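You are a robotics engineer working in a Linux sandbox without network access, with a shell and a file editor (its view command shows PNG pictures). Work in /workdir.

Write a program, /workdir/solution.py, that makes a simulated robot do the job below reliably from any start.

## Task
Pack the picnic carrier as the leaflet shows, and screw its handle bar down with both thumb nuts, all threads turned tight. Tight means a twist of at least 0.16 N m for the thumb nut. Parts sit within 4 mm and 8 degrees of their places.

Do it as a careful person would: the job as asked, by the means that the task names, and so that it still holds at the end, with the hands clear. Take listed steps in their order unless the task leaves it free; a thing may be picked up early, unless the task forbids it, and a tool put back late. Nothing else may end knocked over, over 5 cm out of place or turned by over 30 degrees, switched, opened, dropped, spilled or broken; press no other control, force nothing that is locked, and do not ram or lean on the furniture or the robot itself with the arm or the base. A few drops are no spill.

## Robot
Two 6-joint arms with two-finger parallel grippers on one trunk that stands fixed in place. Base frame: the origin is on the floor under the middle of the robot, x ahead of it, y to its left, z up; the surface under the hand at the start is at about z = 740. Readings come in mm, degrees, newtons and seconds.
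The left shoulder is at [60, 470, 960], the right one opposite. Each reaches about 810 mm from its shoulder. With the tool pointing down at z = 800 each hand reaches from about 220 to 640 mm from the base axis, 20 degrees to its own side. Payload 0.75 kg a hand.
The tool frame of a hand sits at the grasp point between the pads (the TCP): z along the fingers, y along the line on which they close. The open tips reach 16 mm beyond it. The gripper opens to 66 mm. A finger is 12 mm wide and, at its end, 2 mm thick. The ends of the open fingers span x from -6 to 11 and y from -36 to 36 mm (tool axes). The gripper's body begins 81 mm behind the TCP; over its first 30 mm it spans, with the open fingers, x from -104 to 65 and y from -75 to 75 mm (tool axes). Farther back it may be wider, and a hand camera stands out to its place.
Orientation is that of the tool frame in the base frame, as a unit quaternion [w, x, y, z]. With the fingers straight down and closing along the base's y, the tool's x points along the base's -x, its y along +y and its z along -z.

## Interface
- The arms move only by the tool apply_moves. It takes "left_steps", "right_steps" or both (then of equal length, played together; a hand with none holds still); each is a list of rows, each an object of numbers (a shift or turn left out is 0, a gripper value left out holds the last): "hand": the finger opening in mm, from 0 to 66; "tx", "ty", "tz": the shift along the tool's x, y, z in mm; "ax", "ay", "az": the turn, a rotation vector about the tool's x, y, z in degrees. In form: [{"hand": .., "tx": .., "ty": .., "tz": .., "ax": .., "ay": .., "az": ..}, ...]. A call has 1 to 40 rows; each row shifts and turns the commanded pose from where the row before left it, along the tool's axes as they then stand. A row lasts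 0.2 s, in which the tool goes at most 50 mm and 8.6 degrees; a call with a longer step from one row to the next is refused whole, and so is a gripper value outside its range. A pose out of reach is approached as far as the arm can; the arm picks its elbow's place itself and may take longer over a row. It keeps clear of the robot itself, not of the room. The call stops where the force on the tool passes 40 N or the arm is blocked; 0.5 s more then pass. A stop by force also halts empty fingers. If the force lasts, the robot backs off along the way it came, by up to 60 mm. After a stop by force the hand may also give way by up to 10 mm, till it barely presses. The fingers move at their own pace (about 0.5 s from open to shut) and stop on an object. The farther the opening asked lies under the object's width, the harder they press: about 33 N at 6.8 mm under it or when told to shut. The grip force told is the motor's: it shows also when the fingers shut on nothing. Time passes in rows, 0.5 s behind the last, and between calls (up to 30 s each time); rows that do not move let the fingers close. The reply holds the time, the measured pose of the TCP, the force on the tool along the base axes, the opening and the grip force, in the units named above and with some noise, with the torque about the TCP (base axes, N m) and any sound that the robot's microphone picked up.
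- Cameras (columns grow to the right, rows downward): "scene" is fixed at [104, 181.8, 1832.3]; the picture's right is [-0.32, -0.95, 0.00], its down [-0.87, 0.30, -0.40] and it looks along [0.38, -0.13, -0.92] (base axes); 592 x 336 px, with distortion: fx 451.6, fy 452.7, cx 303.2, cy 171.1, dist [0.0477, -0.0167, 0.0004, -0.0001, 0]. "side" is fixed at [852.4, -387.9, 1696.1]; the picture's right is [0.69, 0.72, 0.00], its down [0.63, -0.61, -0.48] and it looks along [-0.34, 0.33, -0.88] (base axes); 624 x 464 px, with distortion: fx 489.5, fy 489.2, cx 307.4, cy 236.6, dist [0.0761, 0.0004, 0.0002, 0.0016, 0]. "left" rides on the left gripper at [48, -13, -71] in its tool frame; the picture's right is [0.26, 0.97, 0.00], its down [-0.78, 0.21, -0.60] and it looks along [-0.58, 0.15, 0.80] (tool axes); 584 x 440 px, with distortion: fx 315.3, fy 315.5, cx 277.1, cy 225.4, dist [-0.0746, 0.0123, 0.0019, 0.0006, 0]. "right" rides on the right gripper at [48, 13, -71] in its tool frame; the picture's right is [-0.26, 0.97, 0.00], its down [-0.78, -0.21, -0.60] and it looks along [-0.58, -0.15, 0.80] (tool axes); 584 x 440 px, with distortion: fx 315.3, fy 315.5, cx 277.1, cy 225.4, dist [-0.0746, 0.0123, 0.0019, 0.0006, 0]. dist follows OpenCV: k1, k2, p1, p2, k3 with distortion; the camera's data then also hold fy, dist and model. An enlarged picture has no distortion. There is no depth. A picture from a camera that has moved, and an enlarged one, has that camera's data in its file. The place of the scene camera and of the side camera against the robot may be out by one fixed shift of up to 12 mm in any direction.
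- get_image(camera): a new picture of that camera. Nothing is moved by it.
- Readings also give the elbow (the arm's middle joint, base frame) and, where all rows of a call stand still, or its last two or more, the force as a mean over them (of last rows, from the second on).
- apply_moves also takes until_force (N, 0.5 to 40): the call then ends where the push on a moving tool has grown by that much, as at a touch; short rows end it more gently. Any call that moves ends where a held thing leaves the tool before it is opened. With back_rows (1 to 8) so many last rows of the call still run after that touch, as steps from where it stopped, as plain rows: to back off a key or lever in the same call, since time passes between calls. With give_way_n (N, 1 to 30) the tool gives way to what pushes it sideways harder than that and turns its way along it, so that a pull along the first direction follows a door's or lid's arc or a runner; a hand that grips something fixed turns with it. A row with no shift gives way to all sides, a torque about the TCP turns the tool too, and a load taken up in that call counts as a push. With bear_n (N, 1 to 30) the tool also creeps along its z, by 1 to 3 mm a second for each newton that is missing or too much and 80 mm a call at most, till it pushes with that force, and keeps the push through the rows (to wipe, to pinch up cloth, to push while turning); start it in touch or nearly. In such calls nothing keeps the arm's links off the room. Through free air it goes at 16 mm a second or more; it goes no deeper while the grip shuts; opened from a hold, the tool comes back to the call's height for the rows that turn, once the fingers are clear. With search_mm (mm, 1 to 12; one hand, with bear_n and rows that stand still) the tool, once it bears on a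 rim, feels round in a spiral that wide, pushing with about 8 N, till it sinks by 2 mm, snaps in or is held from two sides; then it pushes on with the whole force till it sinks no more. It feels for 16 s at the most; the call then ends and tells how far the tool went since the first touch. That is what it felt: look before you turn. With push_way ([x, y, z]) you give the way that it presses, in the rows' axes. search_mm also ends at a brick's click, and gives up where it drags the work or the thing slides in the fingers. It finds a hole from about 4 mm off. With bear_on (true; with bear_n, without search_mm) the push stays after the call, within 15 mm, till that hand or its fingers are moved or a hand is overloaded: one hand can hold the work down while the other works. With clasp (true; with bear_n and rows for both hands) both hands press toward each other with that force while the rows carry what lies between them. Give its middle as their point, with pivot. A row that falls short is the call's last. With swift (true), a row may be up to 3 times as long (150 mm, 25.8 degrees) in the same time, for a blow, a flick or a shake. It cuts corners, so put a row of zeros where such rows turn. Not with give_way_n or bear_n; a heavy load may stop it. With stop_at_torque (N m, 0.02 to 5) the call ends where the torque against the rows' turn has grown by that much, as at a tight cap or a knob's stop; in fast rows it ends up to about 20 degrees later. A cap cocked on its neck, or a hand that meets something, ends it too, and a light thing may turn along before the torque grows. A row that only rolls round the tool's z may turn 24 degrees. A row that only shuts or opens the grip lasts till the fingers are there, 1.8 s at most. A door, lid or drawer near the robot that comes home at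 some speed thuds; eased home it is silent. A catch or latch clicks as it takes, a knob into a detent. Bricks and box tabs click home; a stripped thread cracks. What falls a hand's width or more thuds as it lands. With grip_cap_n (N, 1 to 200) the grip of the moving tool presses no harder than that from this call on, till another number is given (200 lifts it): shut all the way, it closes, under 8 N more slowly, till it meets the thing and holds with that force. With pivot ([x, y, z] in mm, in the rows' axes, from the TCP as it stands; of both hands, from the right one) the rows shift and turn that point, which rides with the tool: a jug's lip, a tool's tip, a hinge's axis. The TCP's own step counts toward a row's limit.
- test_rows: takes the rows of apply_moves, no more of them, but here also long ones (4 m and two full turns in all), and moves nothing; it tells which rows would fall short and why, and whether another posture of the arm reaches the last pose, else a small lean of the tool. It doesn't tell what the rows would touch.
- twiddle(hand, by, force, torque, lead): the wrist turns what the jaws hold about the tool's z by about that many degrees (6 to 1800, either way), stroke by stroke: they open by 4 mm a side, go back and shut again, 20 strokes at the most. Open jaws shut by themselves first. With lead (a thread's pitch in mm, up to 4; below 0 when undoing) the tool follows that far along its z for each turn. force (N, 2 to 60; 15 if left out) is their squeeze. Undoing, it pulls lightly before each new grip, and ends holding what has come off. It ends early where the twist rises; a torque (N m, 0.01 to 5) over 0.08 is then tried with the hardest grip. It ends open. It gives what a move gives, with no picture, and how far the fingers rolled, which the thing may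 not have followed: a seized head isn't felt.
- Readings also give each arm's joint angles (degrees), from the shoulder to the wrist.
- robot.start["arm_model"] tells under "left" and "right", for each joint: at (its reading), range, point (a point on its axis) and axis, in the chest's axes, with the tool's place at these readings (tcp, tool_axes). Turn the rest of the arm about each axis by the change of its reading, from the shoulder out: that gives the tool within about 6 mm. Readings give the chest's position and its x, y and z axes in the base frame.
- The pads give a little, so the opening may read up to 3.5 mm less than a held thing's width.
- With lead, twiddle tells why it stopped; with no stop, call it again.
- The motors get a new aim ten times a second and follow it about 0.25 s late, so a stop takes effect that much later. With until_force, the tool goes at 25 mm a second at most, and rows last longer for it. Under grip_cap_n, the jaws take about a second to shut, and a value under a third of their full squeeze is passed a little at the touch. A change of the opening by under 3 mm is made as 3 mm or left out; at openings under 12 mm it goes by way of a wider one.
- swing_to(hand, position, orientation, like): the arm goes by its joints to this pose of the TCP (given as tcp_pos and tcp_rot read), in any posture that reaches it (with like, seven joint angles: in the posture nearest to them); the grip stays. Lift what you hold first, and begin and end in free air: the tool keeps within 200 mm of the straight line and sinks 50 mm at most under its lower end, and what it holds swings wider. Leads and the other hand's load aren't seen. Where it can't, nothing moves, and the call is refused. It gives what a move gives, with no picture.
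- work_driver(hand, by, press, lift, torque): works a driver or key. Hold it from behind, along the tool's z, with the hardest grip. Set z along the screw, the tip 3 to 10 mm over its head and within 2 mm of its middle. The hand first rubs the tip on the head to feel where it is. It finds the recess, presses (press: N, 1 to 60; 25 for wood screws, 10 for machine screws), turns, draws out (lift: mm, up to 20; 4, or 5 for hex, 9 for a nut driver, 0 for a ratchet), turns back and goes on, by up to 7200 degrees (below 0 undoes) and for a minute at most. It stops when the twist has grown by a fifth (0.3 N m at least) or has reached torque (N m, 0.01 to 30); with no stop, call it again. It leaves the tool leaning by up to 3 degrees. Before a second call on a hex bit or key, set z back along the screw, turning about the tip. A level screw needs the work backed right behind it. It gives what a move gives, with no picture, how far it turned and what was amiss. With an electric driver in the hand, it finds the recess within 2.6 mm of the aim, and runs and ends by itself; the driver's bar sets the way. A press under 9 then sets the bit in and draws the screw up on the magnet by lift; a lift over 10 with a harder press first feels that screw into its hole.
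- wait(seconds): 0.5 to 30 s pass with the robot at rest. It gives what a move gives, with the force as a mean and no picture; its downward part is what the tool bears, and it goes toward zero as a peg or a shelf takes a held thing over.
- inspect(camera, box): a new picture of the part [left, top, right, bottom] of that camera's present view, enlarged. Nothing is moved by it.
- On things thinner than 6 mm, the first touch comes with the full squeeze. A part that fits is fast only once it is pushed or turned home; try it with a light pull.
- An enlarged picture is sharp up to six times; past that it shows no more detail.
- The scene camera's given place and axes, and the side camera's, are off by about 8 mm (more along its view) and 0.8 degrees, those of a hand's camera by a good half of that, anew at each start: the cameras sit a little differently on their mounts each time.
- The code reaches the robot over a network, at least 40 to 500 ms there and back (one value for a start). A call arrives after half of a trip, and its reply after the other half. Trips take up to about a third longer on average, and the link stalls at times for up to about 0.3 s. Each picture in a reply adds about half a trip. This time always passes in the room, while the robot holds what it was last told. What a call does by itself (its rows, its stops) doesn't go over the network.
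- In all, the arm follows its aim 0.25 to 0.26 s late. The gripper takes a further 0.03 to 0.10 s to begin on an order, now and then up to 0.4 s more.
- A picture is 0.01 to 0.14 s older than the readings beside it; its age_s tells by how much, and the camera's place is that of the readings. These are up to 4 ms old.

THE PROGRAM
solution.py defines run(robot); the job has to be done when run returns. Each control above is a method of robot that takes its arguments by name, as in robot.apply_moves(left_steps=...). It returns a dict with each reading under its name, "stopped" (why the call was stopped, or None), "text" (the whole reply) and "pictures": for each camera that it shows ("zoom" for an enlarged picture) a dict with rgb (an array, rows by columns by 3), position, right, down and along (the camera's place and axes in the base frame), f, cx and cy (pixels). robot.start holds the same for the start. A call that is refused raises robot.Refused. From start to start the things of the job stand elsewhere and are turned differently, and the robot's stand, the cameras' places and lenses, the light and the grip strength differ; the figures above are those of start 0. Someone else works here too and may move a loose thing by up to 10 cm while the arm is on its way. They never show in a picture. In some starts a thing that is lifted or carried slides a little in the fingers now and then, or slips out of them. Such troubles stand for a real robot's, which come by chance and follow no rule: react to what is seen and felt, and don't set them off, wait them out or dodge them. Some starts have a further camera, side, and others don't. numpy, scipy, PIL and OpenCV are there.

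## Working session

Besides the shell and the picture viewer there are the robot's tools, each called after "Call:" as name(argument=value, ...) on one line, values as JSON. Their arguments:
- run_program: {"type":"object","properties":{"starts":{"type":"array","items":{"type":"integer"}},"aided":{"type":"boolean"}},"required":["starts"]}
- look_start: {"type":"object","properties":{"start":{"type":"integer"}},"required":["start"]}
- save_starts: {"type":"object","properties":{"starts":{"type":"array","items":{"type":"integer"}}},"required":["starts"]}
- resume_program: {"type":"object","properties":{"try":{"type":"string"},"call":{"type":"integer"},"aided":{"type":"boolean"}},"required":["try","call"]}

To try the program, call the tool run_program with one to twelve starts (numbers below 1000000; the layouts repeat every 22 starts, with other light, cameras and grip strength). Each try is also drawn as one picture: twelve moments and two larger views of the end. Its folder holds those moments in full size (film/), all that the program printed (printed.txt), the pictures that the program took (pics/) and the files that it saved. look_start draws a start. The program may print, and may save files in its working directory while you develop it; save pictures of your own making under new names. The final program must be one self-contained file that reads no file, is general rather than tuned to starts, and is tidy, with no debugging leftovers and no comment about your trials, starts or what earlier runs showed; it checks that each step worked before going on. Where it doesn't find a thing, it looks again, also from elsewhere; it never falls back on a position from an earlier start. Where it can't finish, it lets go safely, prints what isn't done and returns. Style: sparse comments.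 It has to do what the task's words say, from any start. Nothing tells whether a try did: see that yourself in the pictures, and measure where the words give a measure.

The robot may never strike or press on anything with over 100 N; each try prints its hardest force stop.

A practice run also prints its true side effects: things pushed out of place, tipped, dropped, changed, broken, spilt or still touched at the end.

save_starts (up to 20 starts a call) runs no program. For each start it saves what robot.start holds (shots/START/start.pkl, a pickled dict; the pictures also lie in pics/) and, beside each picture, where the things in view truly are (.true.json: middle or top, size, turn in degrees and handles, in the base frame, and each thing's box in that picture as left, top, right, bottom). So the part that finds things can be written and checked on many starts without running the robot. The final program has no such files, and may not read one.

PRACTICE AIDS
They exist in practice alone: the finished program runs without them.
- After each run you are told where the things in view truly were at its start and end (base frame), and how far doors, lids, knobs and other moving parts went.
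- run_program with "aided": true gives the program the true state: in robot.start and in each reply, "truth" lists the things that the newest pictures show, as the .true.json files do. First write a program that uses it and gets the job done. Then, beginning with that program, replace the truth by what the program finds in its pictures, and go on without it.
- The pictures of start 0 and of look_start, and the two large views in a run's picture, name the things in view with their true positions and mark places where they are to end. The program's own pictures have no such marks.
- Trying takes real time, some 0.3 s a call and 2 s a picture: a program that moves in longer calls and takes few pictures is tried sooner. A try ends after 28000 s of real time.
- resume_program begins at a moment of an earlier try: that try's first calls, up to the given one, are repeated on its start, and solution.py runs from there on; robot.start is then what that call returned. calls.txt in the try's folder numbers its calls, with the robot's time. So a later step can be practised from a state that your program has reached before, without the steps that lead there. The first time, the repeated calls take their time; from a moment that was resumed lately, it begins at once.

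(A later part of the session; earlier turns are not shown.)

```bash
cd /workdir && cat src/g_cell.py
```

```text
class Cell:
    """The arms, the things, and how they are found and moved about."""

    def __init__(self, robot):
        self.robot = robot
        self.arms = [Arm(robot, side) for side in ('left', 'right')]
        for arm in self.arms:
            arm.both = self.arms
        self.frame, self.leaflet = Thing('frame'), Thing('leaflet')
        self.parts = [Thing(name) for name, seats in STEPS for _ in seats]
        self.calibration, self.desk = Calibration(self.arms), DESK
        self.cameras = {name: View(picture) for name, picture in robot.start['pictures'].items() if name in ('scene', 'side')}

    def things(self, *but):
        return [thing for thing in [self.frame, self.leaflet] + self.parts if thing.T is not None and thing not in but]

    def points(self, *but):
        return np.vstack([TRUNK] + [thing.crown for thing in self.things(*but) if not thing.lost])

    def packed(self):
        return [part for part in self.parts if part.seat is not None]

    def carrier(self):
        return Group([(self.frame.shape, np.eye(4))] + [(part.shape, part.seat) for part in self.packed()])

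    def set_frame(self, T):
        self.frame.T = T
        for part in self.packed():
            part.T = T @ part.seat

    def travel(self, arm, T, gap=None, speed=200.0, margin=18.0):
        for other in self.arms:
            if other is not arm and not other.parked:
                self.park(other)
        self.go(arm, within_reach(arm, T[None])[0], gap, speed, margin)

    def go(self, arm, q, gap=None, speed=200.0, margin=18.0):
        path = route(arm, q, self.points(arm.load), max(gap or 0, arm.gap), margin)
        arm.follow(timed(arm, path, speed), gap)

    def park(self, arm):
        """Rest the hand by the robot, where it hides least from the scene camera."""
        side, desk = np.sign(arm.shoulder[1]), grid((250, -600), (700, 600), 25)
        rests = [pose((80, side * 225, 1130), spin(2, roll - side * 85.0) @ spin(1, 180.0)) for roll in (0, 50, -50, 100, -100)]
        rest = max(rests, key=lambda T: self.cameras['scene'].unhidden(desk, [(Shape(HAND), T, 10.0)]).sum())
        self.go(arm, arm.joints(rest), None if arm.load else 66, 300.0, 30.0)
        arm.parked = True

    def park_both(self):
        for arm in self.arms:
            if not arm.parked:
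                self.park(arm)

    def furnish(self, view, *but):
        """The view with the known things in it."""
        view = copy.copy(view)
        view.bodies = view.bodies + [(thing.shape, thing.T, 1.0) for thing in self.things(*but) if not thing.lost
                                     and view.inside(view.pixels(put(thing.T, thing.hull.corners)), -60).any()]
        return view

    def fixed_view(self, camera, box=None):
        view = photograph(self.robot, camera, box)
        view.T, view.bodies = self.cameras[camera].T, [body for arm in self.arms for body in bodies_of(arm)]
        return view

    def register(self, views, doubt):
        """Correct the pose that the views share, so that they show the carrier where it is known to be."""
        sights = [(self.furnish(view, self.frame, *self.packed()), self.carrier()) for view in views]
        start = locate(*sights[0], self.frame.T, 35, doubt, (-1.5, 0, 1.5)).T if doubt[0] > 10 else self.frame.T
        fit = Fit(sights, start, doubt, self.frame.T, WIDE)
        trace('register', fit.score, fit.count, offset(fit.T, self.frame.T), show='reg', view=sights[0][0], items=[(sights[0][1], fit.T)]) #D
        if fit.score > 0.3:
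            for view in views:
                view.T = self.frame.T @ inv(fit.T) @ view.T
        return fit.score > 0.3

    def overview(self, camera):
        """The table in nine enlarged pictures."""
        self.park_both()
        wide = self.fixed_view(camera)
        box = wide.box_round(np.vstack([grid(*DESK, 20), grid(*DESK, 20) + 120 * Z]))
        size = (box[2:] - box[:2]) * 0.36
        corners = [box[:2] + (box[2:] - box[:2] - size) * [i, j] for i in (0, 0.5, 1) for j in (0, 0.5, 1)]
        view = mosaic(wide, [self.fixed_view(camera, np.r_[corner, corner + size]) for corner in corners])
        if self.calibration.sights and not self.frame.lost:
            self.register([view], np.array([20, 20, 10, 0.6, 0.6, 0.7]))
            self.cameras[camera].T = view.T
        return view

    def outlooks(self, near):
        """Ever more views of the table: the fixed cameras', then the hands'."""
        for camera in sorted(self.cameras):
            yield self.overview(camera)
        for target in [near] + sorted(grid((350, -450), (650, 500), 180), key=lambda p: norm(p - near)):
            arm = self.arms[int(target[1] < 0)]
            postures = vantages(arm, target)
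            if len(postures):
                self.travel(arm, arm.tool(postures[strain(arm, arm.tool(postures)).argmin()]), 66)
                yield arm.look()

    def close_views(self, thing, T):
        """Enlarged hand views of the thing at T, from three sides."""
        middle, views = put(T, Z * thing.height / 2), []
        arm = self.arms[int(middle[1] < 0)]
        tools = arm.tool(vantages(arm, middle))
        ways = unit((tools @ arm.eye)[:, :3, 3] - middle)
        others = Group([(other.shape, other.T) for other in self.things(thing) if not other.lost])
        cost = strain(arm, tools) / 20 + 0.5 * (others.hit(middle + 0 * ways, ways, 3) < np.inf)
        apart = np.full(len(ways), 0.7)
        for _ in range(min(3, len(ways))):
            k = (apart - cost).argmax()
            apart = np.minimum(apart, norm(ways - ways[k], axis=1))
            self.travel(arm, tools[k], 66)
            views.append(arm.look(arm.look().box_round(middle + np.r_[np.eye(3), -np.eye(3)] * (thing.radius + 60))))
        return views

    def is_twin(self, thing, T):
        middle = Z * thing.height / 2
        return any(norm(put(other.T, middle) - put(T, middle)) < other.radius + 8
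                   for other in self.things(thing) if other.name == thing.name and not other.lost)

    def may_stand(self, thing, T):
        """Whether the pose is new: not that of the thing's twin, not found empty before, not on the table within something else."""
        if self.is_twin(thing, T) or any(norm(T[:3, 3] - p) < 12 for p in thing.not_at):
            return False
        foot = np.r_[put(T, Z * thing.height / 2)[:2], TABLE + 8]
        return not (aground(thing.kind, T) and any(other.holds(foot) for other in self.things(thing) if not other.lost))

    def ground(self, thing, spots):
        """The heights at which the thing would be held up over the spots."""
        points, reach = self.points(thing), 0.6 * min(thing.radius, 77)
        return [points[near, 2].max(initial=TABLE) for near in cKDTree(points[:, :2]).query_ball_point(spots[:, :2], reach)]

    def on_table(self, finder, thing, area, doubt, yaws=None):
        """The thing's best fit on the table, or None."""
        fit = finder.find(thing, *area, doubt, yaws, lambda T: self.may_stand(thing, resting(thing.kind, T)))
        if fit:
            eye, T = finder.view.T[:3, 3], resting(thing.kind, fit.T)
            ray = fit.T[:3, 3] - eye
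            fit.T = pose(eye + ray * (T[2, 3] - eye[2]) / ray[2], T[:3, :3])
        return fit

    def study(self, thing, T):
        """The merit and the pose of the thing near T, as close views agree on it."""
        finders, p, starts = [Finder(self.furnish(view, thing)) for view in self.close_views(thing, T)], T[:3, 3], [T]
        for finder in finders:
            for fit in finder.adrift(thing, p - 50, p + 50, functools.partial(self.ground, thing))[:4]:
                starts += [shifted(fit.T, k * unit(fit.T[:3, 3] - finder.view.T[:3, 3])) for k in (-15, 0, 15)]
        fits = [consensus(finders, thing, start) for start in starts]
        merit, T = max((fit for fit in fits if not self.is_twin(thing, fit[1])), key=lambda fit: fit[0], default=(0, T))
        for finder in finders: trace('  study', thing.name, merit, T[:3, 3], tilt_of(T), show='study', view=finder.view, items=[(thing.shape, T)]) #D
        return merit, resting(thing.kind, T) if aground(thing.kind, T) else T

    def track_down(self, finder, thing, fit):
        """The merit and the pose of a part that may have dropped, given its best fit on the table."""
        p = thing.T[:3, 3]
        others = finder.adrift(thing, p - 140, p + 140, functools.partial(self.ground, thing))
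        fits = [fit] * bool(fit) + [other for other in others if other.merit > 0.2 and self.may_stand(thing, other.T)][:1]
        trace('  leads', [(round(float(f.merit), 2), f.T[:3, 3].round().tolist(), round(tilt_of(f.T))) for f in fits]) #D
        for lead in sorted(fits, key=lambda lead: -lead.merit):
            if self.may_stand(thing, lead.T):
                merit, T = self.study(thing, lead.T)
                if merit > 0.17:
                    return 1.0, T
                thing.not_at.append(lead.T[:3, 3])
        return 0, None

    def seek(self, finder, view, thing):
        """The merit and the pose of the thing's best likeness in the view."""
        finder.view = self.furnish(view, thing, *self.packed() * (thing is self.frame))
        doubt = np.array([15, 15, 6, 0.5, 0.5, 6])
        if thing is self.frame and self.packed():
            fit = max((locate(finder.view, self.carrier(), shifted(thing.T, (x, y, 0)), 50, doubt, range(-28, 29, 4))
                       for x in (-70, 0, 70) for y in (-70, 0, 70)), key=lambda fit: fit.score * (fit.count > 200))
            return fit.score * (fit.score > 0.4 and fit.count > 200), resting('frame', fit.T)
        if thing is self.leaflet:
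            fit = self.on_table(finder, thing, ((640, -400), (950, 400)), doubt, range(-12, 13, 3))
        else:
            fit = self.on_table(finder, thing, np.clip(self.desk + [[-110], [110]], *DESK), doubt)
        trace('search', thing.name, fit and fit.merit, fit and fit.T[:3, 3], fit and tilt_of(fit.T)) #D
        if thing.shaken and thing in self.parts:
            return self.track_down(finder, thing, fit)
        return (fit.merit, fit.T) if fit else (0, None)

    def search(self, wanted):
        """Find the lost ones of these things. A doubtful likeness counts only when no view shows a better one."""
        missing = sorted((thing for thing in wanted if thing.lost), key=lambda thing: (thing.kind == 'shaker', -thing.radius))
        near = np.r_[next((thing.T[:2, 3] for thing in missing if thing.T is not None), (450, 0)), TABLE]
        doubtful = []
        for view in self.outlooks(near) if missing else ():
            finder = Finder(view)
            for thing in (thing for thing in missing if thing.lost):
                merit, T = self.seek(finder, view, thing)
                if merit > 0.32:
                    thing.T, thing.lost = T, False
                elif merit:
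                    doubtful.append((merit, thing, T))
            trace('searched', show='search', view=view, items=[(t.shape, t.T) for t in self.things() if not t.lost]) #D
            if not any(thing.lost for thing in missing):
                break
        for _, thing, T in sorted(doubtful, key=lambda sighting: -sighting[0]):
            if thing.lost and self.may_stand(thing, T):
                thing.T, thing.lost = T, False
        self.set_frame(self.frame.T)
        for thing in (thing for thing in missing if thing.lost):
            mishap, thing.not_at = Again if thing.not_at else Trouble, []
            raise mishap(f'the {thing.name} is nowhere to be seen')

    def calibrate(self, count):
        """Look at the frame from several sides with each hand."""
        key, doubt = len(self.calibration.places), np.array([20, 20, 20, 5, 5, 5])
        for arm in self.arms:
            views = []
            for k, q in enumerate(telling_views(arm, self.frame.T, count)):
                self.travel(arm, arm.tool(q), (66, 30, 50)[k % 3], 300.0)
                views.append(arm.look())
            if key == 0:
                self.calibration.set_mount(arm, find_mount(arm, views))
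            earlier = list(self.calibration.sights)
            for _ in range(2):
                self.calibration.sights = list(earlier)
                for view in views:
                    F = self.calibration.places.get(key, self.frame.T)
                    fit = Finder(self.furnish(arm.hang(view), self.frame)).find(
                        self.frame, F[:2, 3] - 90, F[:2, 3] + 90, doubt, yaw_of(F) + np.arange(-9, 10, 3))
                    trace('calib', arm.side, fit and fit.score, fit and offset(fit.T, F), quiet=True) #D
                    if fit and fit.score > 0.4:
                        self.calibration.add(arm, view, fit, key)
                        self.calibration.solve()
            trace('calibrated', arm.side, len(self.calibration.sights) - len(earlier), arm.zero, offset(arm.eye, arm.told_eye)[:3], 'res', np.sqrt(np.mean([offset(arm.tool(q) @ arm.eye @ M, self.calibration.places[k]) ** 2 for b, q, M, w, k in self.calibration.sights if b is arm], 0))) #D
            if len(self.calibration.sights) - len(earlier) < count / 2:
                self.frame.lost = True
                raise Again(f'the {arm.side} hand does not see the frame')
        self.set_frame(self.calibration.places[key])

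    def spot(self, view, thing):
        """Find a loose thing in a hand's view, at or near where it was. False if that place is out of sight."""
        finder, was, p = Finder(self.furnish(view, thing)), thing.T, thing.T[:3, 3]
        radius, doubt = (10, ON_TABLE) if aground(thing.kind, was) else (5, ADRIFT / 8)
        fit = finder.rate(thing, locate(finder.view, thing.shape, was, radius, doubt), True)
        hidden, least = fit.shown < 0.3, 0.13 if thing.shaken else 0.17
        if fit.merit < 0.45 and not hidden:
            other = self.on_table(finder, thing, (p - 125, p + 125), ON_TABLE)
            if other and other.merit > fit.merit and (other.score > 1.25 * fit.score or fit.merit < least):
                fit = other
        trace('spot', thing.name, fit.merit, fit.score, offset(fit.T, thing.T), fit.shown, show='spot', view=finder.view, items=[(thing.shape, fit.T)]) #D
        if fit.merit < least and hidden:
            return False
        if fit.merit < least or abs(tilt_of(fit.T) - tilt_of(was)) > 10:
            thing.lose()
            raise Again(f'the {thing.name} is not as it was')
        T = resting(thing.kind, fit.T) if aground(thing.kind, fit.T) else fit.T
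        spun = yaw_of(inv(was) @ T)
        thing.T, thing.lost = T @ level((0, 0, 0), wrap(spun, thing.shape.period or 1e-6) - spun), False
        return True

    def see_carrier(self, arm, view, again=True):
        """Correct the carrier's pose by a hand's view, if that shows enough of it."""
        sight = self.furnish(view, self.frame, *self.packed()), self.carrier()
        doubt = np.array([3, 3, 1.5, 0.3, 0.3, 1.2])
        fit = Fit([sight], self.frame.T, doubt, resting('frame', self.frame.T), WIDE[2:])
        if fit.count < 90:
            trace('  carrier hidden', fit.score, fit.count, offset(fit.T, self.frame.T)) #D
            return
        variances, ways = np.linalg.eigh(fit.doubt[:2, :2])
        if variances[1] > 0.6 ** 2:
            # Edges that all run one way don't tell how far along them the carrier stands.
            firm = block_diag(ways @ np.diag([9, 0.01]) @ ways.T, np.diag(doubt[2:] ** 2))
            fit = Fit([sight], self.frame.T, firm, resting('frame', self.frame.T), WIDE[2:])
        if fit.score < 0.45:
            other = locate(*sight, resting('frame', self.frame.T), 20, doubt * [4, 4, 1, 1, 1, 3], (-4, -2, 0, 2, 4))
            if other.score * min(other.count / fit.count, 1) > max(fit.score + 0.08 + 20 / fit.count, 0.3):
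                fit = other
        trace('  carrier', fit.score, fit.count, offset(fit.T, self.frame.T), show='carrier', view=sight[0], items=[(sight[1], fit.T)]) #D
        if fit.score > 0.2:
            self.set_frame(fit.T)
        elif again:
            self.see_carrier(arm, arm.look(), False)
        else:
            self.frame.lost = True
            raise Again('the carrier is not where it was')

    def see_load(self, arm):
        """Measure how the load sits in the fingers, where it may have slid. Returns the view and the fit."""
        view, load = arm.look(), arm.load
        centred = shifted(load.held, -Y * put(load.held @ load.grip.G, load.grip.pad))
        T, R, pad = view.tool @ centred, view.tool[:3, :3], put(view.tool, load.grip.pad)
        L = block_diag(R, R)
        L[:3, 3:] = np.radians(np.cross(R.T, T[:3, 3] - pad)).T
        sight = self.furnish(view, load), load.shape
        fit = Fit([sight], T, L @ np.diag(np.square([0.8, 0.5, 0.7, 1, 1.2, 1])) @ L.T, None, WIDE)
        # Things swing about the line between the pads; the bar also rolls about its round handle.
        axes, lean = [R[:, 1]] + [T[:3, 0]] * (load.kind == 'bar'), 4 if load.kind in ('shaker', 'bar') else 1.5
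        first, loose = fit, L @ np.diag(np.square([4, 0.7, 4, lean, 4, lean])) @ L.T
        for enough, swings in ((0.62, range(-24, 25, 6)), (0.4, [s * a for a in range(30, 91, 6) for s in (1, -1)])):
            if first.score < enough and first.count > 40:
                swung = [pose(pad, turn(axis * a)) @ pose(-pad) @ T for axis in axes for a in swings]
                slid = [start for S in swung for _, start in slide(*sight, S, 16, R.T[[0, 2]], 2)]
                others = [Fit([sight], start, loose, None, WIDE) for start in swung + slid]
                # Things slide along the fingers rather than across them, and seldom swing.
                pads = pose(load.grip.pad)
                slips = [np.abs(offset(inv(view.tool) @ other.T @ inv(load.held) @ pads, pads)) for other in others]
                better = [other for other, slip in zip(others, slips) if other.count > 0.6 * first.count
                          and other.score > max(fit.score * (1.1 + min(slip[0] / 15 + slip[3] / 100 + slip[4] / 40, 0.35)), 0.36)]
                fit = max(better, key=lambda other: other.count * (other.score - 0.25), default=fit)
        trace('  held', fit.score, fit.count, offset(inv(view.tool) @ fit.T @ load.grip.G @ pose(load.grip.pad), pose(load.grip.pad)), 'gap', arm.gap, show='held', view=sight[0], items=[(load.shape, fit.T)]) #D
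        load.T, load.held = fit.T, inv(view.tool) @ fit.T
        return view, fit

    def take(self, arm, thing, grip):
        was = thing.T
        above = was @ grip.G @ pose((15, 0, -85))
        self.travel(arm, shifted(above, Z * rise_of_hand(above, 66, self.points(), 10)), 66)
        self.spot(arm.look(), thing)
        change = offset(thing.T, was)
        if norm(change[:3]) > 8 or norm(change[3:]) > 5:
            raise Again(f'the {thing.name} stands elsewhere')
        tool, up = thing.T @ grip.G, thing.T[:3, 2] if tilt_of(thing.T) < 45 else Z
        self.travel(arm, shifted(tool, 25 * up), grip.opening, 120.0, 3.0)
        arm.settle(shifted(tool, 25 * up), 1.5, grip.pad, 2)
        near = Finder(self.furnish(arm.look(), thing))
        fit = near.rate(thing, Fit([(near.view, thing.shape)], thing.T, np.array([2, 2, 1, 0.5, 0.5, 1.5]), None, WIDE), True)
        trace('  near', thing.name, fit.merit, fit.score, fit.shown, fit.count, offset(fit.T, thing.T), show='near', view=near.view, items=[(thing.shape, fit.T)]) #D
        if fit.merit < 0.08 * min(fit.shown / 0.6, 1):
            raise Again(f'the {thing.name} is no longer under the hand')
        if thing.kind in ('shaker', 'frame'):
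            arm.move(shifted(tool, 5 * up), 40)
            arm.settle(shifted(tool, 5 * up), 0.8, grip.pad)
        arm.move(tool, 30, learn=False)
        if arm.T[2, 3] > tool[2, 3] + 8:
            raise Again(f'the fingers met something at the {thing.name}')
        if thing is not self.frame:
            arm.settle(tool, 1.0, grip.pad, 5)
        miss = offset(inv(arm.T) @ tool, np.eye(4))
        arm.fingers(0, grip_cap_n=15 if thing.kind in ('cup', 'nut') else 200)
        arm.fingers(0)
        trace('took', thing.name, arm.side, 'tilt', grip.tilt, 'gap', arm.gap, miss, 'q', arm.q.round()) #D
        if not -4 < arm.gap - grip.width < 2.5 or arm.gap < 1.5:
            raise Again(f'the {thing.name} is not in the fingers')
        arm.load, thing.grip, thing.not_at = thing, grip, []
        thing.held = nudged(np.eye(4), miss * [1, 0, 1, 0, 1, 0]) @ inv(grip.G)

    def let_go(self, arm):
        """Open the fingers a little, draw the hand out upwards and open it wide."""
        arm.load = None
        arm.fingers(min(arm.gap + RELEASE + 1, 66))
        start = arm.T
        rise = max(rise_of_hand(start, 66, self.points(), 8), 60)
        path = within_reach(arm, np.array([shifted(start, Z * up) for up in np.linspace(0, rise, 12)]))
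        arm.follow(timed(arm, path, 80.0))
        arm.fingers(66)

    def put_down(self, arm, T, grip):
        """Stand the load on the table at T, coming with this grip. If it meets something on the way down, it is left there."""
        load = arm.load
        T, held = T @ grip.G @ inv(load.grip.G), load.held
        self.travel(arm, shifted(T, 25 * Z) @ inv(held))
        self.see_load(arm)
        tool = T @ inv(load.held)
        if tilt_of(inv(held) @ load.held) > 10 and strain(arm, tool) + tightness(tool, arm.gap + RELEASE, self.points(load)) > 20:
            raise Again(f'the {load.name} has swung in the fingers')
        with contextlib.suppress(Again):
            arm.move(shifted(tool, 6 * Z), 40)
            arm.move(shifted(tool, -3 * Z), 15, learn=False)
            trace('  down', offset(arm.T @ load.held, T)) #D
            arm.move(arm.T, 15, learn=False)
        load.shaken |= not aground(load.kind, shifted(load.T, -5 * Z))
        self.let_go(arm)
        load.T = resting(load.kind, T)
        self.spot(arm.look(), load)

    def shift(self, thing, transfer):
        self.take(transfer.arm, thing, transfer.take)
        self.put_down(transfer.arm, transfer.T, transfer.leave)

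    def unload(self, arm):
        """Put the load on the nearest free spot that the grip allows, upright if it can, or else as it hangs."""
        load = arm.load
        load.shaken = True
        points, turns = self.points(load), np.array([level((0, 0, 0), a) for a in range(0, 360, load.shape.period or 15)])
        for stance in stances(load.kind) + [touching(load.kind, load.T[:3, :3])]:
            spots, cost = free_spots(load, self.desk, points, self.frame.crown, stance)
            tools = spots[:, None] @ turns @ inv(load.held)
            cost = (cost + norm(spots[:, :2, 3] - load.T[:2, 3], axis=1) / 100)[:, None] + strain(arm, tools)
            cost[tools[..., 2, 2] > -0.4] = np.inf
            for k in np.argsort(cost, None)[:300]:
                tool = tools[np.unravel_index(k, cost.shape)]
                if cost.flat[k] < 25 and tightness(tool, load.grip.width + RELEASE, points) < 1:
                    return self.put_down(arm, tool @ load.held, load.grip)
        raise Trouble(f'there is no room to put the {load.name} down')

    def make_room(self, wanted):
        """Move a loose part that hems the wanted one in, or else the nearest that may. False if there is none to move."""
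        tree, gaps = cKDTree(wanted.crown[:, :2]), {}
        for part in (part for part in self.parts if part.seat is None and part is not wanted):
            frees = taking_costs(self.arms, wanted, self.things(part)).min() < np.inf
            gaps[part] = tree.query(part.crown[:, :2])[0].min() - part.height - 100 * frees
        for part in sorted((part for part in gaps if gaps[part] < 30), key=gaps.get):
            points = self.points(part)
            spots, stop_cost = free_spots(part, self.desk, points, self.frame.crown)
            spots = spots[(stop_cost < REGRIP + 2) & (tree.query(spots[:, :2, 3])[0] > part.radius + part.height + 90)]
            transfer = relay(Reach(self.arms, part.kind, part.T, points), Reach(self.arms, part.kind, spots, points))
            if transfer.arm:
                self.shift(part, transfer)
                return True
        return False

    def advance(self, part, transfer):
        if transfer.arm:
            self.shift(part, transfer)
        elif not self.make_room(part):
            raise Trouble(f'no grip takes the {part.name} where it is')

    def topple(self, part):
        """Push a flat part that stands on its side over onto its foot."""
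        (ahead, aside, up), axis = PUSHES[part.kind], part.T[:3, 2]
        ground = level(part.T[:3, 3] - stances(part.kind)[1][:3, 3], np.degrees(np.arctan2(axis[1], axis[0])))
        pushes = []
        for arm, y, bearing, tilt in itertools.product(self.arms, {aside, -aside}, range(0, 360, 45), (0, 20, -20, 35, -35)):
            grips = [Grip((x, y, up), bearing, tilt, 0, pad=(3, 0, 16)) for x in (ahead, ahead - 65)]
            start, end = (ground @ grip.G for grip in grips)
            cost = grips[0].cost + strain(arm, np.array([start, end])).max()
            if cost < 15:
                cost += tightness(start, 0, self.points()) + tightness(end, 0, self.points(part))
                pushes.append((cost, arm, start, end))
        cost, arm, start, end = min(pushes, key=lambda push: push[0], default=(np.inf, None, None, None))
        trace('topple', part.name, cost, part.T[:3, 3], tilt_of(part.T)) #D
        if cost == np.inf:
            return self.advance(part, Transfer(cost, *[None] * 5))
        self.travel(arm, shifted(start, Z * rise_of_hand(start, 66, self.points(), 10)), 0)
        arm.move(start, 40)
        arm.settle(start, 2.0, tries=3)
        arm.move(end, 25, learn=False)
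        self.let_go(arm)
        part.lose()
        self.search([part])

    def put_right(self, part):
        """Stand a part that has dropped on the bare table again, turning it upright a quarter turn at a time."""
        for _ in range(8):
            fallen = bool(tilt_of(part.T) > 45)
            if not fallen and aground(part.kind, part.T):
                return
            if fallen and part.kind in PUSHES:
                self.topple(part)
                continue
            points, kind = self.points(part), part.state
            (spots, cost), (beds, stop_cost) = (free_spots(part, self.desk, points, self.frame.crown, stances(part.kind)[k])
                                                for k in (0, int(fallen)))
            source, target, between = (Reach(self.arms, kind, poses, points) for poses in (part.T, spots, beds))
            target.add(cost - REGRIP + norm(spots[:, :2, 3] - part.T[:2, 3], axis=1) / 150)
            transfer = relay(source, target, [between] * 2, stop_cost)
            trace('put right', part.name, tilt_of(part.T), transfer.cost, transfer.stops, transfer.arm and transfer.take.tilt) #D
            self.advance(part, transfer)
        raise Trouble(f'the {part.name} can not be stood up')

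    def clear_hand(self, arm):
        if arm.load and arm.load is not self.frame:
            arm.move(shifted(arm.T, 25 * Z), 40, learn=False)
        elif arm.load or rise_of_hand(arm.T, 66, self.points(), 5):
            self.let_go(arm)
        arm.sync()
        if arm.load:
            self.unload(arm)

    def recover(self):
        """Get the hands empty and clear, find what is lost and stand up what has fallen."""
        for arm in self.arms:
            if not arm.parked:
                self.clear_hand(arm)
        self.search([self.frame])
        if self.calibration.sights:
            self.search([self.leaflet] + self.parts)
            for part in sorted(self.parts, key=lambda part: -part.T[2, 3]):
                if part.seat is None:
                    self.put_right(part)

    def persist(self, action, *arguments):
        """Do the action, starting it over after each mishap."""
        for attempt in range(12):
            try:
                if attempt:
                    self.recover()
                return action(*arguments)
            except (Again, ValueError, cv2.error, self.robot.Refused) as mishap:
                reason = str(mishap)
                if not isinstance(mishap, Again): traceback.print_exc(file=OUT()); print('BUG', repr(mishap)) #D
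                trace('AGAIN', reason) #D
        raise Trouble(reason)

    def withdraw(self):
        """Put down whatever is held and take the hands away, as far as that can be done."""
        for arm, _ in itertools.product(self.arms, range(3)):
            with contextlib.suppress(Again, Trouble, self.robot.Refused):
                if not arm.parked:
                    self.clear_hand(arm)
                    self.park(arm)
```

```bash
cd /workdir && cat src/h_job.py src/z_main.py; cat dev/xtop.py; cat build.sh
```

```text
AIMS = [(0, 0), (0, 0), (1.5, 0), (-1.5, 0), (0, 1.5), (0, -1.5), (0, 0)]


def seated(kind, miss, play=np.inf):
    """Whether a part that misses its seat by so much is all the way in. A shallow foot must be in on all sides."""
    if kind in SHALLOW:
        return norm(miss[:2]) < play and miss[2] + 50 * np.radians(np.abs(miss[3:5]).max()) < 2.7
    return norm(miss[:2]) < play and miss[2] < 4 and norm(miss[3:5]) < 7


class Job(Cell):
    """The leaflet's steps."""

    def undone(self):
        return [part.name for part in self.parts if part.seat is None or (part.kind == 'nut' and not part.tight)]

    def prepare(self):
        for arm in self.arms:
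            arm.sync()
        self.persist(self.search, [self.frame, self.leaflet])
        self.persist(self.calibrate, 5)
        self.leaflet.lost = True
        self.persist(self.search, [self.leaflet] + self.parts)
        self.measure_desk()
        checkpoint(self, 'surveyed') #D

    def measure_desk(self):
        """The table is sure to reach as far as the things on it do."""
        rims = np.vstack([put(thing.T, thing.footprint)[:, :2] for thing in self.things()])
        self.desk = np.array([rims.min(0), rims.max(0)])

    def place_frame(self):
        """Bring the frame to where the hands reach all of it."""
        station = choose_station(self.arms, self.desk, self.frame, self.things(self.frame))
        trace('station', self.frame.T[:2, 3], yaw_of(self.frame.T), '->', station[:2, 3], yaw_of(station)) #D
        start = self.frame.T
        for _ in range(16):
            if self.persist(self.work_towards, station):
                break
        if self.frame.T is not start:
            self.persist(self.calibrate, 3)

    def work_towards(self, station):
        """Clear one part, or move the frame. True when nothing is left to do."""
        left = offset(station, self.frame.T)
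        arrived = norm(left[:2]) < 8 and abs(left[5]) < 4
        path = slide_path(self.frame.T, self.frame.T if arrived else station, 25)
        choices = [choice for name, seats in STEPS for choice in self.clearings(name, seats, path)]
        transfer, part = min(choices, key=lambda choice: choice[0].cost, default=(None, None))
        if transfer and transfer.arm:
            trace('clear', part.name, transfer.cost, part.T[:2, 3], '->', transfer.T[:2, 3]) #D
            self.shift(part, transfer)
            return False
        for _, part in choices:
            hemmed = taking_costs(self.arms, part, self.things()).min() == np.inf
            if hemmed and (arrived or in_the_way(path, part)) and self.make_room(part):
                return False
        if not arrived:
            self.carry_frame(path)
        return arrived

    def clearings(self, name, seats, path):
        """Transfers for the parts of this name that are in the frame's way, or from where the packed carrier bars their way."""
        parts = [part for part in self.parts if part.name == name]
        kind, carrier = parts[0].kind, np.vstack([TRUNK, put(path[-1], carrier_before(name))])
        swept = np.vstack([put(T, self.frame.footprint) for T in path])
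        targets = [Reach(self.arms, kind, path[-1] @ pose(seat + Z * FITS[kind].early), carrier, True) for seat in seats]
        direct = {(part, target): relay(Reach(self.arms, kind, part.T, carrier), target).cost for part in parts for target in targets}
        order = min(itertools.permutations(parts), key=lambda order: sum(min(direct[pair], 30) for pair in zip(order, targets)))
        for part, target in zip(order, targets):
            cost, now = np.inf if in_the_way(path, part) else direct[part, target], self.points(part)
            if cost > target.cost.min() + REGRIP + 3:
                spots, stop_cost = free_spots(part, self.desk, now, swept)
                early, late = (Reach(self.arms, kind, spots, points) for points in (now, np.vstack([now, carrier])))
                transfer = relay(Reach(self.arms, kind, part.T, now), target, [late, early, early], stop_cost, 1)
                if transfer.cost + 3 <= cost:
                    yield transfer, part

    def carry_frame(self, path):
        """Pinch the frame and take it, just off the table, as far along the path as one grip allows."""
        frame = self.frame
        cost = np.maximum.accumulate(strains(self.arms, 'frame', path)[..., 0]) + of_grips('frame', 'cost')[:, 0]
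        cost += np.linspace(25, 0, len(path))[:, None, None]
        cost[:4] = np.inf
        posts = put(inv(frame.T), frame.crown[frame.crown[:, 2] > TABLE + 40])
        for k in np.argsort(cost, None):
            end, a, row = np.unravel_index(k, cost.shape)
            arm, grip = self.arms[a], grips_on('frame')[row, 0]
            if cost.flat[k] == np.inf:
                raise Trouble('no hand can move the frame')
            others = posts[norm(posts[:, :2] - put(grip.G, grip.pad)[:2], axis=1) > 30]
            if all(tightness(T @ grip.G, grip.opening, np.vstack([self.points(frame), put(T, others)])) < 1 for T in path[:end + 1]):
                break
        trace('carry', arm.side, row, end, cost.flat[k]) #D
        self.take(arm, frame, grip)
        start, hover = frame.T, 0
        while put(grip.G, grip.pad)[2] < 100 and frame.T[2, 3] < start[2, 3] + 2.5 and hover < 25:
            hover += 5
            arm.follow([arm.joints(shifted(start, hover * Z) @ inv(frame.held))], learn=False)
        trace('  lifted', hover, offset(frame.T, start)) #D
        way = np.array([shifted(T, hover * Z) @ inv(frame.held) for T in slide_path(start, path[end], 40)])
        arm.follow(timed(arm, arm.joints(way), 50.0), learn=False)
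        lag = offset(path[end], frame.T) * [1, 1, 0, 0, 0, 1]
        lead = nudged(path[end], lag.clip(-15, 15)) @ inv(frame.held)
        arm.follow(arm.line(shifted(lead, hover * Z), 30, way[-1]), learn=False)
        trace('  carried', lag, offset(frame.T, path[end]), arm.gap) #D
        arm.move(resting('frame', frame.T) @ inv(frame.held), 15, learn=False)
        self.let_go(arm)
        frame.T = resting('frame', frame.T)
        self.spot(arm.look(), frame)

    def seat_for(self, kind, seat):
        """The seat's pose in the frame's axes, as near to its place as the tier or flask under it allows."""
        under = [part for part in self.packed() if part.kind in ('tier', 'flask') and norm(part.seat[:2, 3] - seat[:2]) < 10]
        if not under:
            return pose(seat)
        below = max(under, key=lambda part: part.seat[2, 3])
        top, play = put(below.seat, Z * below.height)[:2], 0.3 if kind == 'divider' else 0.7
        yaw = wrap(yaw_of(below.seat), 90) if below.kind == 'tier' else 0
        return level((*np.clip(seat[:2], top - play, top + play), seat[2]), yaw - np.clip(yaw, -0.4, 0.4))

    def fetch(self, name, seats):
        """Take one of the loose parts of this name so that it can go on one of the seats."""
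        kind = name.split()[-1]
        ends = np.array([self.frame.T @ shifted(self.seat_for(kind, seat), FITS[kind].early * Z) for seat in seats])
        for _ in range(5):
            choices = []
            for part in (part for part in self.parts if part.name == name and part.seat is None):
                points = self.points(part)
                source, target = Reach(self.arms, kind, part.T, points), Reach(self.arms, kind, ends, points, True)
                transfer = relay(source, target)
                if transfer.cost > source.taking_costs().min() + target.cost.min() + REGRIP:
                    spots, stop_cost = free_spots(part, self.desk, points, self.frame.crown)
                    transfer = relay(source, target, [Reach(self.arms, kind, spots, points)] * 3, stop_cost)
                choices.append((transfer, part))
            transfer, part = min(choices, key=lambda choice: choice[0].cost)
            trace('fetch', name, transfer.cost, transfer.stops, transfer.arm and transfer.T[:2, 3]) #D
            if not transfer.arm and not part.shaken:
                part.lose()
                raise Again(f'no grip takes the {name} where it seems to be')
            if not transfer.arm or transfer.stops:
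                self.advance(part, transfer)
            else:
                if kind in SHALLOW:
                    # In the hand, this part hides the carrier.
                    self.travel(transfer.arm, shifted(transfer.T @ transfer.leave.G, 50 * Z), 66)
                    self.see_carrier(transfer.arm, transfer.arm.look())
                self.take(transfer.arm, part, transfer.take)
                return transfer.arm, seats[norm(ends - transfer.T, axis=(1, 2)).argmin()], transfer.leave
        raise Again(f'no grip takes the {name} to its place')

    def observe(self, arm, S=None):
        """Measure the load and the carrier. Given a seat, make sure that this hold still takes the load there."""
        view, fit = self.see_load(arm)
        if fit.score < 0.2 and fit.count > 40:
            raise Again(f'the {arm.load.name} can not be made out in the fingers')
        self.see_carrier(arm, view)
        if S is not None:
            self.check_hold(arm, S)

    def check_hold(self, arm, S):
        part = arm.load
        askew, tool = tilt_of(inv(part.grip.G @ part.held)), self.frame.T @ shifted(S, FITS[part.kind].early * Z) @ inv(part.held)
        if askew > (7 if part.kind == 'nut' else 12) or rise_of_hand(tool, arm.gap, self.points(part), -1) or strain(arm, tool) == np.inf:
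            trace('  askew', askew, rise_of_hand(tool, arm.gap, self.points(part), -1), strain(arm, tool)) #D
            raise Again(f'the {part.name} has slid too far in the fingers')

    def pack(self, name, seats):
        """Put one part of this name on one of the seats."""
        arm, seat, grip = self.fetch(name, seats)
        part, S = arm.load, self.seat_for(arm.load.kind, seat)
        S = S @ level((0, 0, 0), yaw_of(grip.G @ inv(part.grip.G)))
        if part.kind == 'nut':
            self.start_nut(arm, S)
        else:
            self.insert(arm, S)
        self.let_go(arm)
        self.confirm(arm, part, S)

    def insert(self, arm, S):
        """Lower the load onto the seat S, wiggling as it enters."""
        part, (depth, early, probe, sways, twist), drift = arm.load, FITS[arm.load.kind], np.zeros(2)

        def goal(up, aside=(0, 0), yaw=0.0):
            return self.frame.T @ shifted(S, (*aside, up)) @ level((0, 0, 0), yaw) @ inv(part.held)

        above = goal(depth + 15)
        self.travel(arm, shifted(above, Z * rise_of(arm, arm.joints(above), arm.gap, self.points(part), 18, part)))
        self.observe(arm, S)
        if arm.T[2, 3] > above[2, 3] + 25:
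            arm.move(goal(depth + 15), 70)
        for attempt, aim in enumerate(AIMS):
            aside = aim - drift / 2
            arm.move(goal(depth + 5), 40)
            self.observe(arm, S)
            if part.kind == 'bar':
                self.watch_bar(arm)
            arm.move(goal(depth + 2.5, aside), 20)
            arm.settle(goal(depth + 2.5, aside), 0.6, part.held[:3, 3])
            trace('  aligned', offset(arm.T @ part.held, goal(0) @ part.held)) #D
            bottom = early or (0.5 if part.kind == 'cup' else -3)
            low = max(depth - probe, bottom)
            heights = np.linspace(depth + 2, low, int(3 * (depth + 2 - low)) + 1)
            wiggle = []
            for k, up in enumerate(heights):
                size, a = min(k, len(heights) - 1 - k, 4) / 4, k * np.pi / 4
                sway = size * sways[attempt > 0] * np.array([np.cos(a), np.sin(a)])
                wiggle.append(goal(up, aside + sway, size * twist * np.sin(0.83 * a)))
            arm.follow(arm.joints(np.array(wiggle)), learn=False)
            trace('  wiggled', low, offset(arm.T @ part.held, goal(0) @ part.held)) #D
            if low > bottom and (inv(self.frame.T @ S) @ part.T)[2, 3] < low + probe / 2 + 1:
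                arm.move(goal(bottom), 20, learn=False)
            self.observe(arm)
            miss = offset(inv(self.frame.T) @ part.T, S)
            trace('  bottom', miss) #D
            # The depth of a shallow foot is hard to see while it is held; at the last try, a look after letting go decides.
            if seated(part.kind, miss - np.r_[early * Z, 0, 0, 0]) or (attempt == len(AIMS) - 1 and part.kind in SHALLOW and miss[2] < 6):
                arm.move(goal(miss[2] + 0.8), 15, learn=False)
                arm.settle(goal(miss[2] + 0.8), 0.7, part.held[:3, 3], 2 * (part.kind in ('tier', 'lid', 'cup')))
                if (inv(self.frame.T @ S) @ part.T)[2, 3] > miss[2] + 2.5:
                    arm.move(goal(miss[2] - 0.5), 15, learn=False)
                trace('  centred', offset(inv(self.frame.T) @ part.T, S)) #D
                return
            drift = np.clip(miss[:2] - aside, -4, 4)
            arm.move(shifted(arm.T, Z * (depth + 5 - miss[2])), 20, learn=False)
            self.check_hold(arm, S)
        raise Again(f'the {part.name} does not go in')

    def watch_bar(self, arm):
        """The hand's camera can't see the bar's ends, so a fixed camera tells how they stand to the studs."""
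        bar, corners = arm.load, np.r_[np.eye(3), -np.eye(3)] * [70, 60, 20]
        for camera in sorted(self.cameras):
            boxes = [self.cameras[camera].box_round(put(self.frame.T, corners + [x, 0, 180])) for x in (POST - 20, 20 - POST)]
            views = [self.fixed_view(camera, box) for box in boxes]
            bar.T = arm.T @ bar.held
            if self.register(views, np.array([3, 3, 3, 0.4, 0.4, 0.4])):
                self.cameras[camera].T = views[0].T
                sights = [(self.furnish(view, bar), bar.shape) for view in views]
                fits = {x: Fit(sights, bar.T @ pose((x, 0, 0)), np.array([3, 3, 1, 1, 1, 1]), None, WIDE) for x in range(-56, 57, 4)}
                fit = fits[max(fits, key=lambda x: fits[x].count * (fits[x].score - 0.3) - abs(x) / 2)]
                trace('  bars', ' '.join(f'{f.score:.2f}/{f.count}/{(inv(bar.T) @ f.T)[0, 3]:.1f}' for f in fits.values()), show='bar2', view=sights[1][0], items=[(bar.shape, fit.T)]) #D
                trace('  bar', camera, fit.score, fit.count, offset(inv(self.frame.T) @ fit.T, inv(self.frame.T) @ bar.T), np.diag(fit.doubt) ** .5, show='bar', view=self.furnish(views[0], bar), items=[(bar.shape, fit.T)]) #D
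                if fit.score > 0.3 and np.diag(fit.doubt)[:2].max() < 0.8 ** 2:
                    bar.T, bar.held = fit.T, inv(arm.T) @ fit.T
                    return

    def confirm(self, arm, part, S):
        """Look whether the part that was let go sits on the seat S."""
        view = arm.look()
        part.T = self.frame.T @ S @ level((0, 0, 8 * (part.kind == 'nut')), yaw_of(inv(self.frame.T @ S) @ part.T))
        self.see_carrier(arm, view)
        finder = Finder(self.furnish(view, part))
        fit = finder.rate(part, Fit([(finder.view, part.shape)], part.T, np.array([3, 3, 4, 2, 2, 3]), None, WIDE), True)
        miss = offset(inv(self.frame.T) @ fit.T, S)
        trace('RESULT', part.name, fit.merit, fit.score, miss, show='result', view=finder.view, items=[(part.shape, fit.T)]) #D
        part.T = fit.T
        if part.kind in SHALLOW:
            return self.examine(part, S)
        if fit.merit < 0.12:
            part.lose()
            raise Again(f'the {part.name} did not stay')
        if part.kind != 'nut' and not seated(part.kind, miss, 3.2):
            raise Again(f'the {part.name} does not sit right')
        part.seat = inv(self.frame.T) @ fit.T

    def examine(self, part, S):
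        """A shallow foot may ride on the rim below it. Close views from three sides tell whether it sits in the seat S."""
        T, above = self.frame.T @ S, [other for other in self.packed() if other.kind == 'divider' and part.name == 'green tier']
        views, was, part.seat = self.close_views(part, T), part.T, None
        for view in views:
            self.register([view], np.array([2, 2, 1.5, 0.3, 0.3, 0.6]))
        finders = [Finder(self.furnish(view, part)) for view in views]
        starts = [was, T] + [T @ pose(p) for p in circle(5, 3, 4)]
        merit, part.T = max((consensus(finders, part, start) for start in starts), key=lambda fit: fit[0])
        miss = offset(inv(self.frame.T) @ part.T, S)
        miss[5] = wrap(miss[5], 90)
        for finder in finders: trace('EXAMINED', part.name, merit, miss, show='exam', view=finder.view, items=[(part.shape, part.T)]) #D
        if merit > 0.17 and seated(part.kind, miss, 3.2):
            part.seat = nudged(S, miss * [1, 1, 0, 0, 0, 1])
            return
        for other in above:
            other.seat = None
        if merit < 0.17:
            part.lose()
        raise Again(f'the {part.name} does not sit right')

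    def check_stack(self):
        """Make sure that the tiers have not been knocked askew. The topmost part tells."""
        stack = [part for part in self.packed() if part.kind in SHALLOW]
        if stack and not any(part.kind == 'bar' for part in self.packed()):
            self.examine(stack[-1], stack[-1].seat)

    def put_right(self, part):
        """A nut that is found on a stud stays there."""
        x, y, z = put(inv(self.frame.T), part.T[:3, 3])
        if part.kind == 'nut' and np.hypot(abs(x) - POST, y) < 10 and z > POST_TOP and tilt_of(part.T) < 10:
            part.seat = pose((np.sign(x) * POST, 0, POST_TOP + 16.5))
        else:
            super().put_right(part)

    def recover(self):
        super().recover()
        self.check_stack()

    def over_stud(self, arm, S, up, roll, held):
        """The tool pose that has a nut, sitting at held in the fingers, up over the seat S with the wrist at this roll."""
        T = level(put(self.frame.T @ S, up * Z))
        return T @ level((0, 0, 0), arm.joints(T @ inv(held))[5] - roll) @ inv(held)

    def start_nut(self, arm, S):
        """Set the held nut on its stud and turn it until the thread has it."""
        nut, depth = arm.load, FITS['nut'].depth

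        def goal(up, roll=-130, aside=(0, 0)):
            return self.over_stud(arm, S @ pose((*aside, 0)), depth + up, roll, nut.held)

        self.travel(arm, goal(40))
        self.observe(arm, S)
        for aside in AIMS:
            self.travel(arm, goal(25), margin=3.0)
            self.observe(arm, S)
            arm.move(goal(2, aside=aside), 30)
            arm.settle(goal(2, aside=aside), 0.5, nut.held[:3, 3])
            trace('  aligned', offset(inv(self.frame.T) @ arm.T @ nut.held, S)[:3]) #D
            turning = [goal(max(2 - k * 0.7, -5.5), -130 + 7.5 * k, aside) for k in range(38)]
            arm.follow(arm.joints(np.array(turning)), learn=False)
            self.observe(arm, S)
            miss = offset(inv(self.frame.T) @ nut.T, S)
            trace('  turned', miss[:3], arm.twist) #D
            low = arm.T
            if miss[2] > depth - 1.8 or norm(miss[:2]) > 3:
                # A light pull tells for sure whether the thread has it.
                arm.move(shifted(low, 10 * Z), 20, learn=False)
                trace('  pulled', offset(arm.T, low)[:3]) #D
            if arm.T[2, 3] < low[2, 3] + 4:
                return arm.move(low, 15, learn=False)
        raise Again('the nut does not start on its stud')

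    def see_nut(self, arm, nut):
        """Correct the carrier's pose so that it is exact at this nut."""
        view = arm.look()
        self.see_carrier(arm, view)
        fit = Fit([(view, nut.shape)], nut.T, np.array([2, 2, 0.7, 0.3, 0.3, 0.1]), None, WIDE)
        trace('  nut', fit.score, offset(fit.T, nut.T)[:3]) #D
        if fit.score > 0.25:
            self.set_frame(shifted(self.frame.T, offset(fit.T, nut.T)[:3] * [1, 1, 0]))

    def tighten(self, nut):
        """Run a started nut down, stroke by stroke, and turn it tight."""
        S = pose((np.sign(nut.seat[0, 3]) * POST, 0, POST_TOP + 10.5))
        centred, deep = (inv(Grip((0, 0, 9.5), 90, 0, 27, pad=(x, 0, 10)).G) for x in (0.5, 2.5))
        arm = min(self.arms, key=lambda arm: strain(arm, self.over_stud(arm, S, 5, 0, centred)))
        idle, up, home = [], nut.seat[2, 3] - S[2, 3], False
        self.travel(arm, self.over_stud(arm, S, up + 25, -140, centred), 44, margin=3.0)
        for _ in range(20):
            self.see_nut(arm, nut)
            tool = self.over_stud(arm, S, up, -60 if home else -145, deep if home else centred)
            arm.move(tool, 40)
            arm.settle(tool, 0.6, (0, 0, 10))
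            trace('  before', offset(arm.T @ pose((0, 0, 10)), tool @ pose((0, 0, 10)))[:3]) #D
            # Fingers that snap shut would jolt the tiers about.
            arm.fingers(0, grip_cap_n=6)
            trace('  soft', arm.gap) #D
            arm.fingers(0, grip_cap_n=200)
            trace('  grip', offset(arm.T, tool)[:3], arm.gap, 'up', up) #D
            if not 23 < arm.gap < 29:
                raise Again('the fingers miss the nut')
            # A hand that lags behind the sinking nut would lift the carrier.
            arm.follow([arm.joints(shifted(arm.T, -2 * Z))], learn=False)
            if home and self.twist_home(arm, np.median(idle) if idle else 0.15):
                nut.tight = True
                self.let_go(arm)
                return arm.sync()
            before = arm.q[5]
            if not home and arm.roll(290, 15.0, stop_at_torque=0.08):
                idle.append(arm.twist)
                up = max(up - 290 / 360, 0)
                trace('  stroke', arm.twist, arm.gap, arm.q[5]) #D
                # Fingertips that rest on the bar would walk off the nut as the wrist turns back.
                arm.follow([arm.q] * 3 + [arm.joints(shifted(arm.T, 6 * Z))], 44, False)
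                arm.roll(-290)
            else:
                trace('  met', arm.twist, arm.gap, arm.q[5] - before) #D
                up, home = max(up - (arm.q[5] - before) / 360, 0), not home
                arm.play([arm.aim, shifted(arm.aim, 10 * Z), shifted(arm.aim, 30 * Z)], 44)
                arm.sync()
                self.travel(arm, self.over_stud(arm, S, up + 25, -60 if home else -145, centred), margin=3.0)
            nut.seat = shifted(S, up * Z)
        raise Trouble('a nut does not come tight')

    def twist_home(self, arm, idle):
        """Turn on by small steps. True once the twist, less the wrist's own friction, is well over what is asked."""
        twists, gap = [0.0], arm.gap
        for _ in range(30):
            arm.roll(3.0 if twists[-1] < 0.08 else 1.0)
            twists.append(arm.twist - idle)
            if min(twists[-2:]) > 0.25 or arm.gap < gap - 2:
                break
        trace('  twists', idle, np.array(twists), gap, arm.gap) #D
        arm.roll(-2.0)
        return np.sort(twists)[-2] > 0.22

    def proceed(self):
        """Do the first of the leaflet's steps that is still open."""
        for nut in (part for part in self.packed() if part.kind == 'nut' and not part.tight):
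            checkpoint(self, 'tighten') #D
            return self.tighten(nut)
        for name, seats in STEPS:
            taken = [part.seat[:2, 3] for part in self.packed() if part.name == name]
            free = [seat for seat in seats if all(norm(p - seat[:2]) > 10 for p in taken)]
            if free:
                checkpoint(self, name) #D
                if name == 'bar':
                    self.check_stack()
                return self.pack(name, free)

    def work(self):
        self.prepare()
        self.place_frame()
        self.finish()

    def finish(self):
        for _ in range(30):
            self.persist(self.proceed)
            if not self.undone():
                return self.persist(self.park_both)
        raise Trouble('the parts do not stay in their places')


def run(robot):
    job = Job(robot)
    try:
        job.work()
    except Exception as trouble:
        print(f'Gave up: {trouble}. Not done: {", ".join(job.undone()) or "taking the hands away"}.')
        job.withdraw()
    else:
        print('The carrier is packed and both nuts are tight.')

def resume(self):
    for name in XNAMES:
        part = next(p for p in self.parts if p.name == name)
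        points = self.points(part)
        beds, _ = free_spots(part, self.desk, points, self.frame.crown, stances(part.kind)[1])
        beds = beds[_ < REGRIP + 1.5]
        t = relay(Reach(self.arms, part.kind, part.T, points), Reach(self.arms, part.kind, beds, points))
        trace('XLAY', name, len(beds), t.cost)
        if not t.arm: continue
        arm = t.arm
        self.persist(self.take, arm, part, t.take)
        T = t.T @ t.leave.G @ inv(part.grip.G)
        self.travel(arm, shifted(T, 25 * Z) @ inv(part.held)); self.see_load(arm)
        arm.move(shifted(T, -1 * Z) @ inv(part.held), 20, learn=False)
        arm.load = None; arm.fingers(25); arm.move(arm.T @ pose((0, 0, -50)), 30); self.let_go(arm)
        part.lose()
        self.persist(self.recover)
        trace('XDONE', name, tilt_of(part.T), part.T[:3, 3])
XNAMES = ['divider', 'green tier']
#!/bin/sh
# usage: build.sh dev [checkpoint.pkl] [extra.py] | build.sh
cd /workdir
if [ -n "$1" ]; then
  cat src/[a-y]_*.py dev/main.py $3 > solution.py
  [ -n "$2" ] && [ "$2" != - ] && python3 -c "import sys,zlib,base64;print('STATE=%r'%base64.b64encode(zlib.compress(open('$2','rb').read())))" >> solution.py
else cat src/[a-z]_*.py | grep -v '#D$' > solution.py; fi
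python3 -c "import ast;ast.parse(open('solution.py').read())"
```

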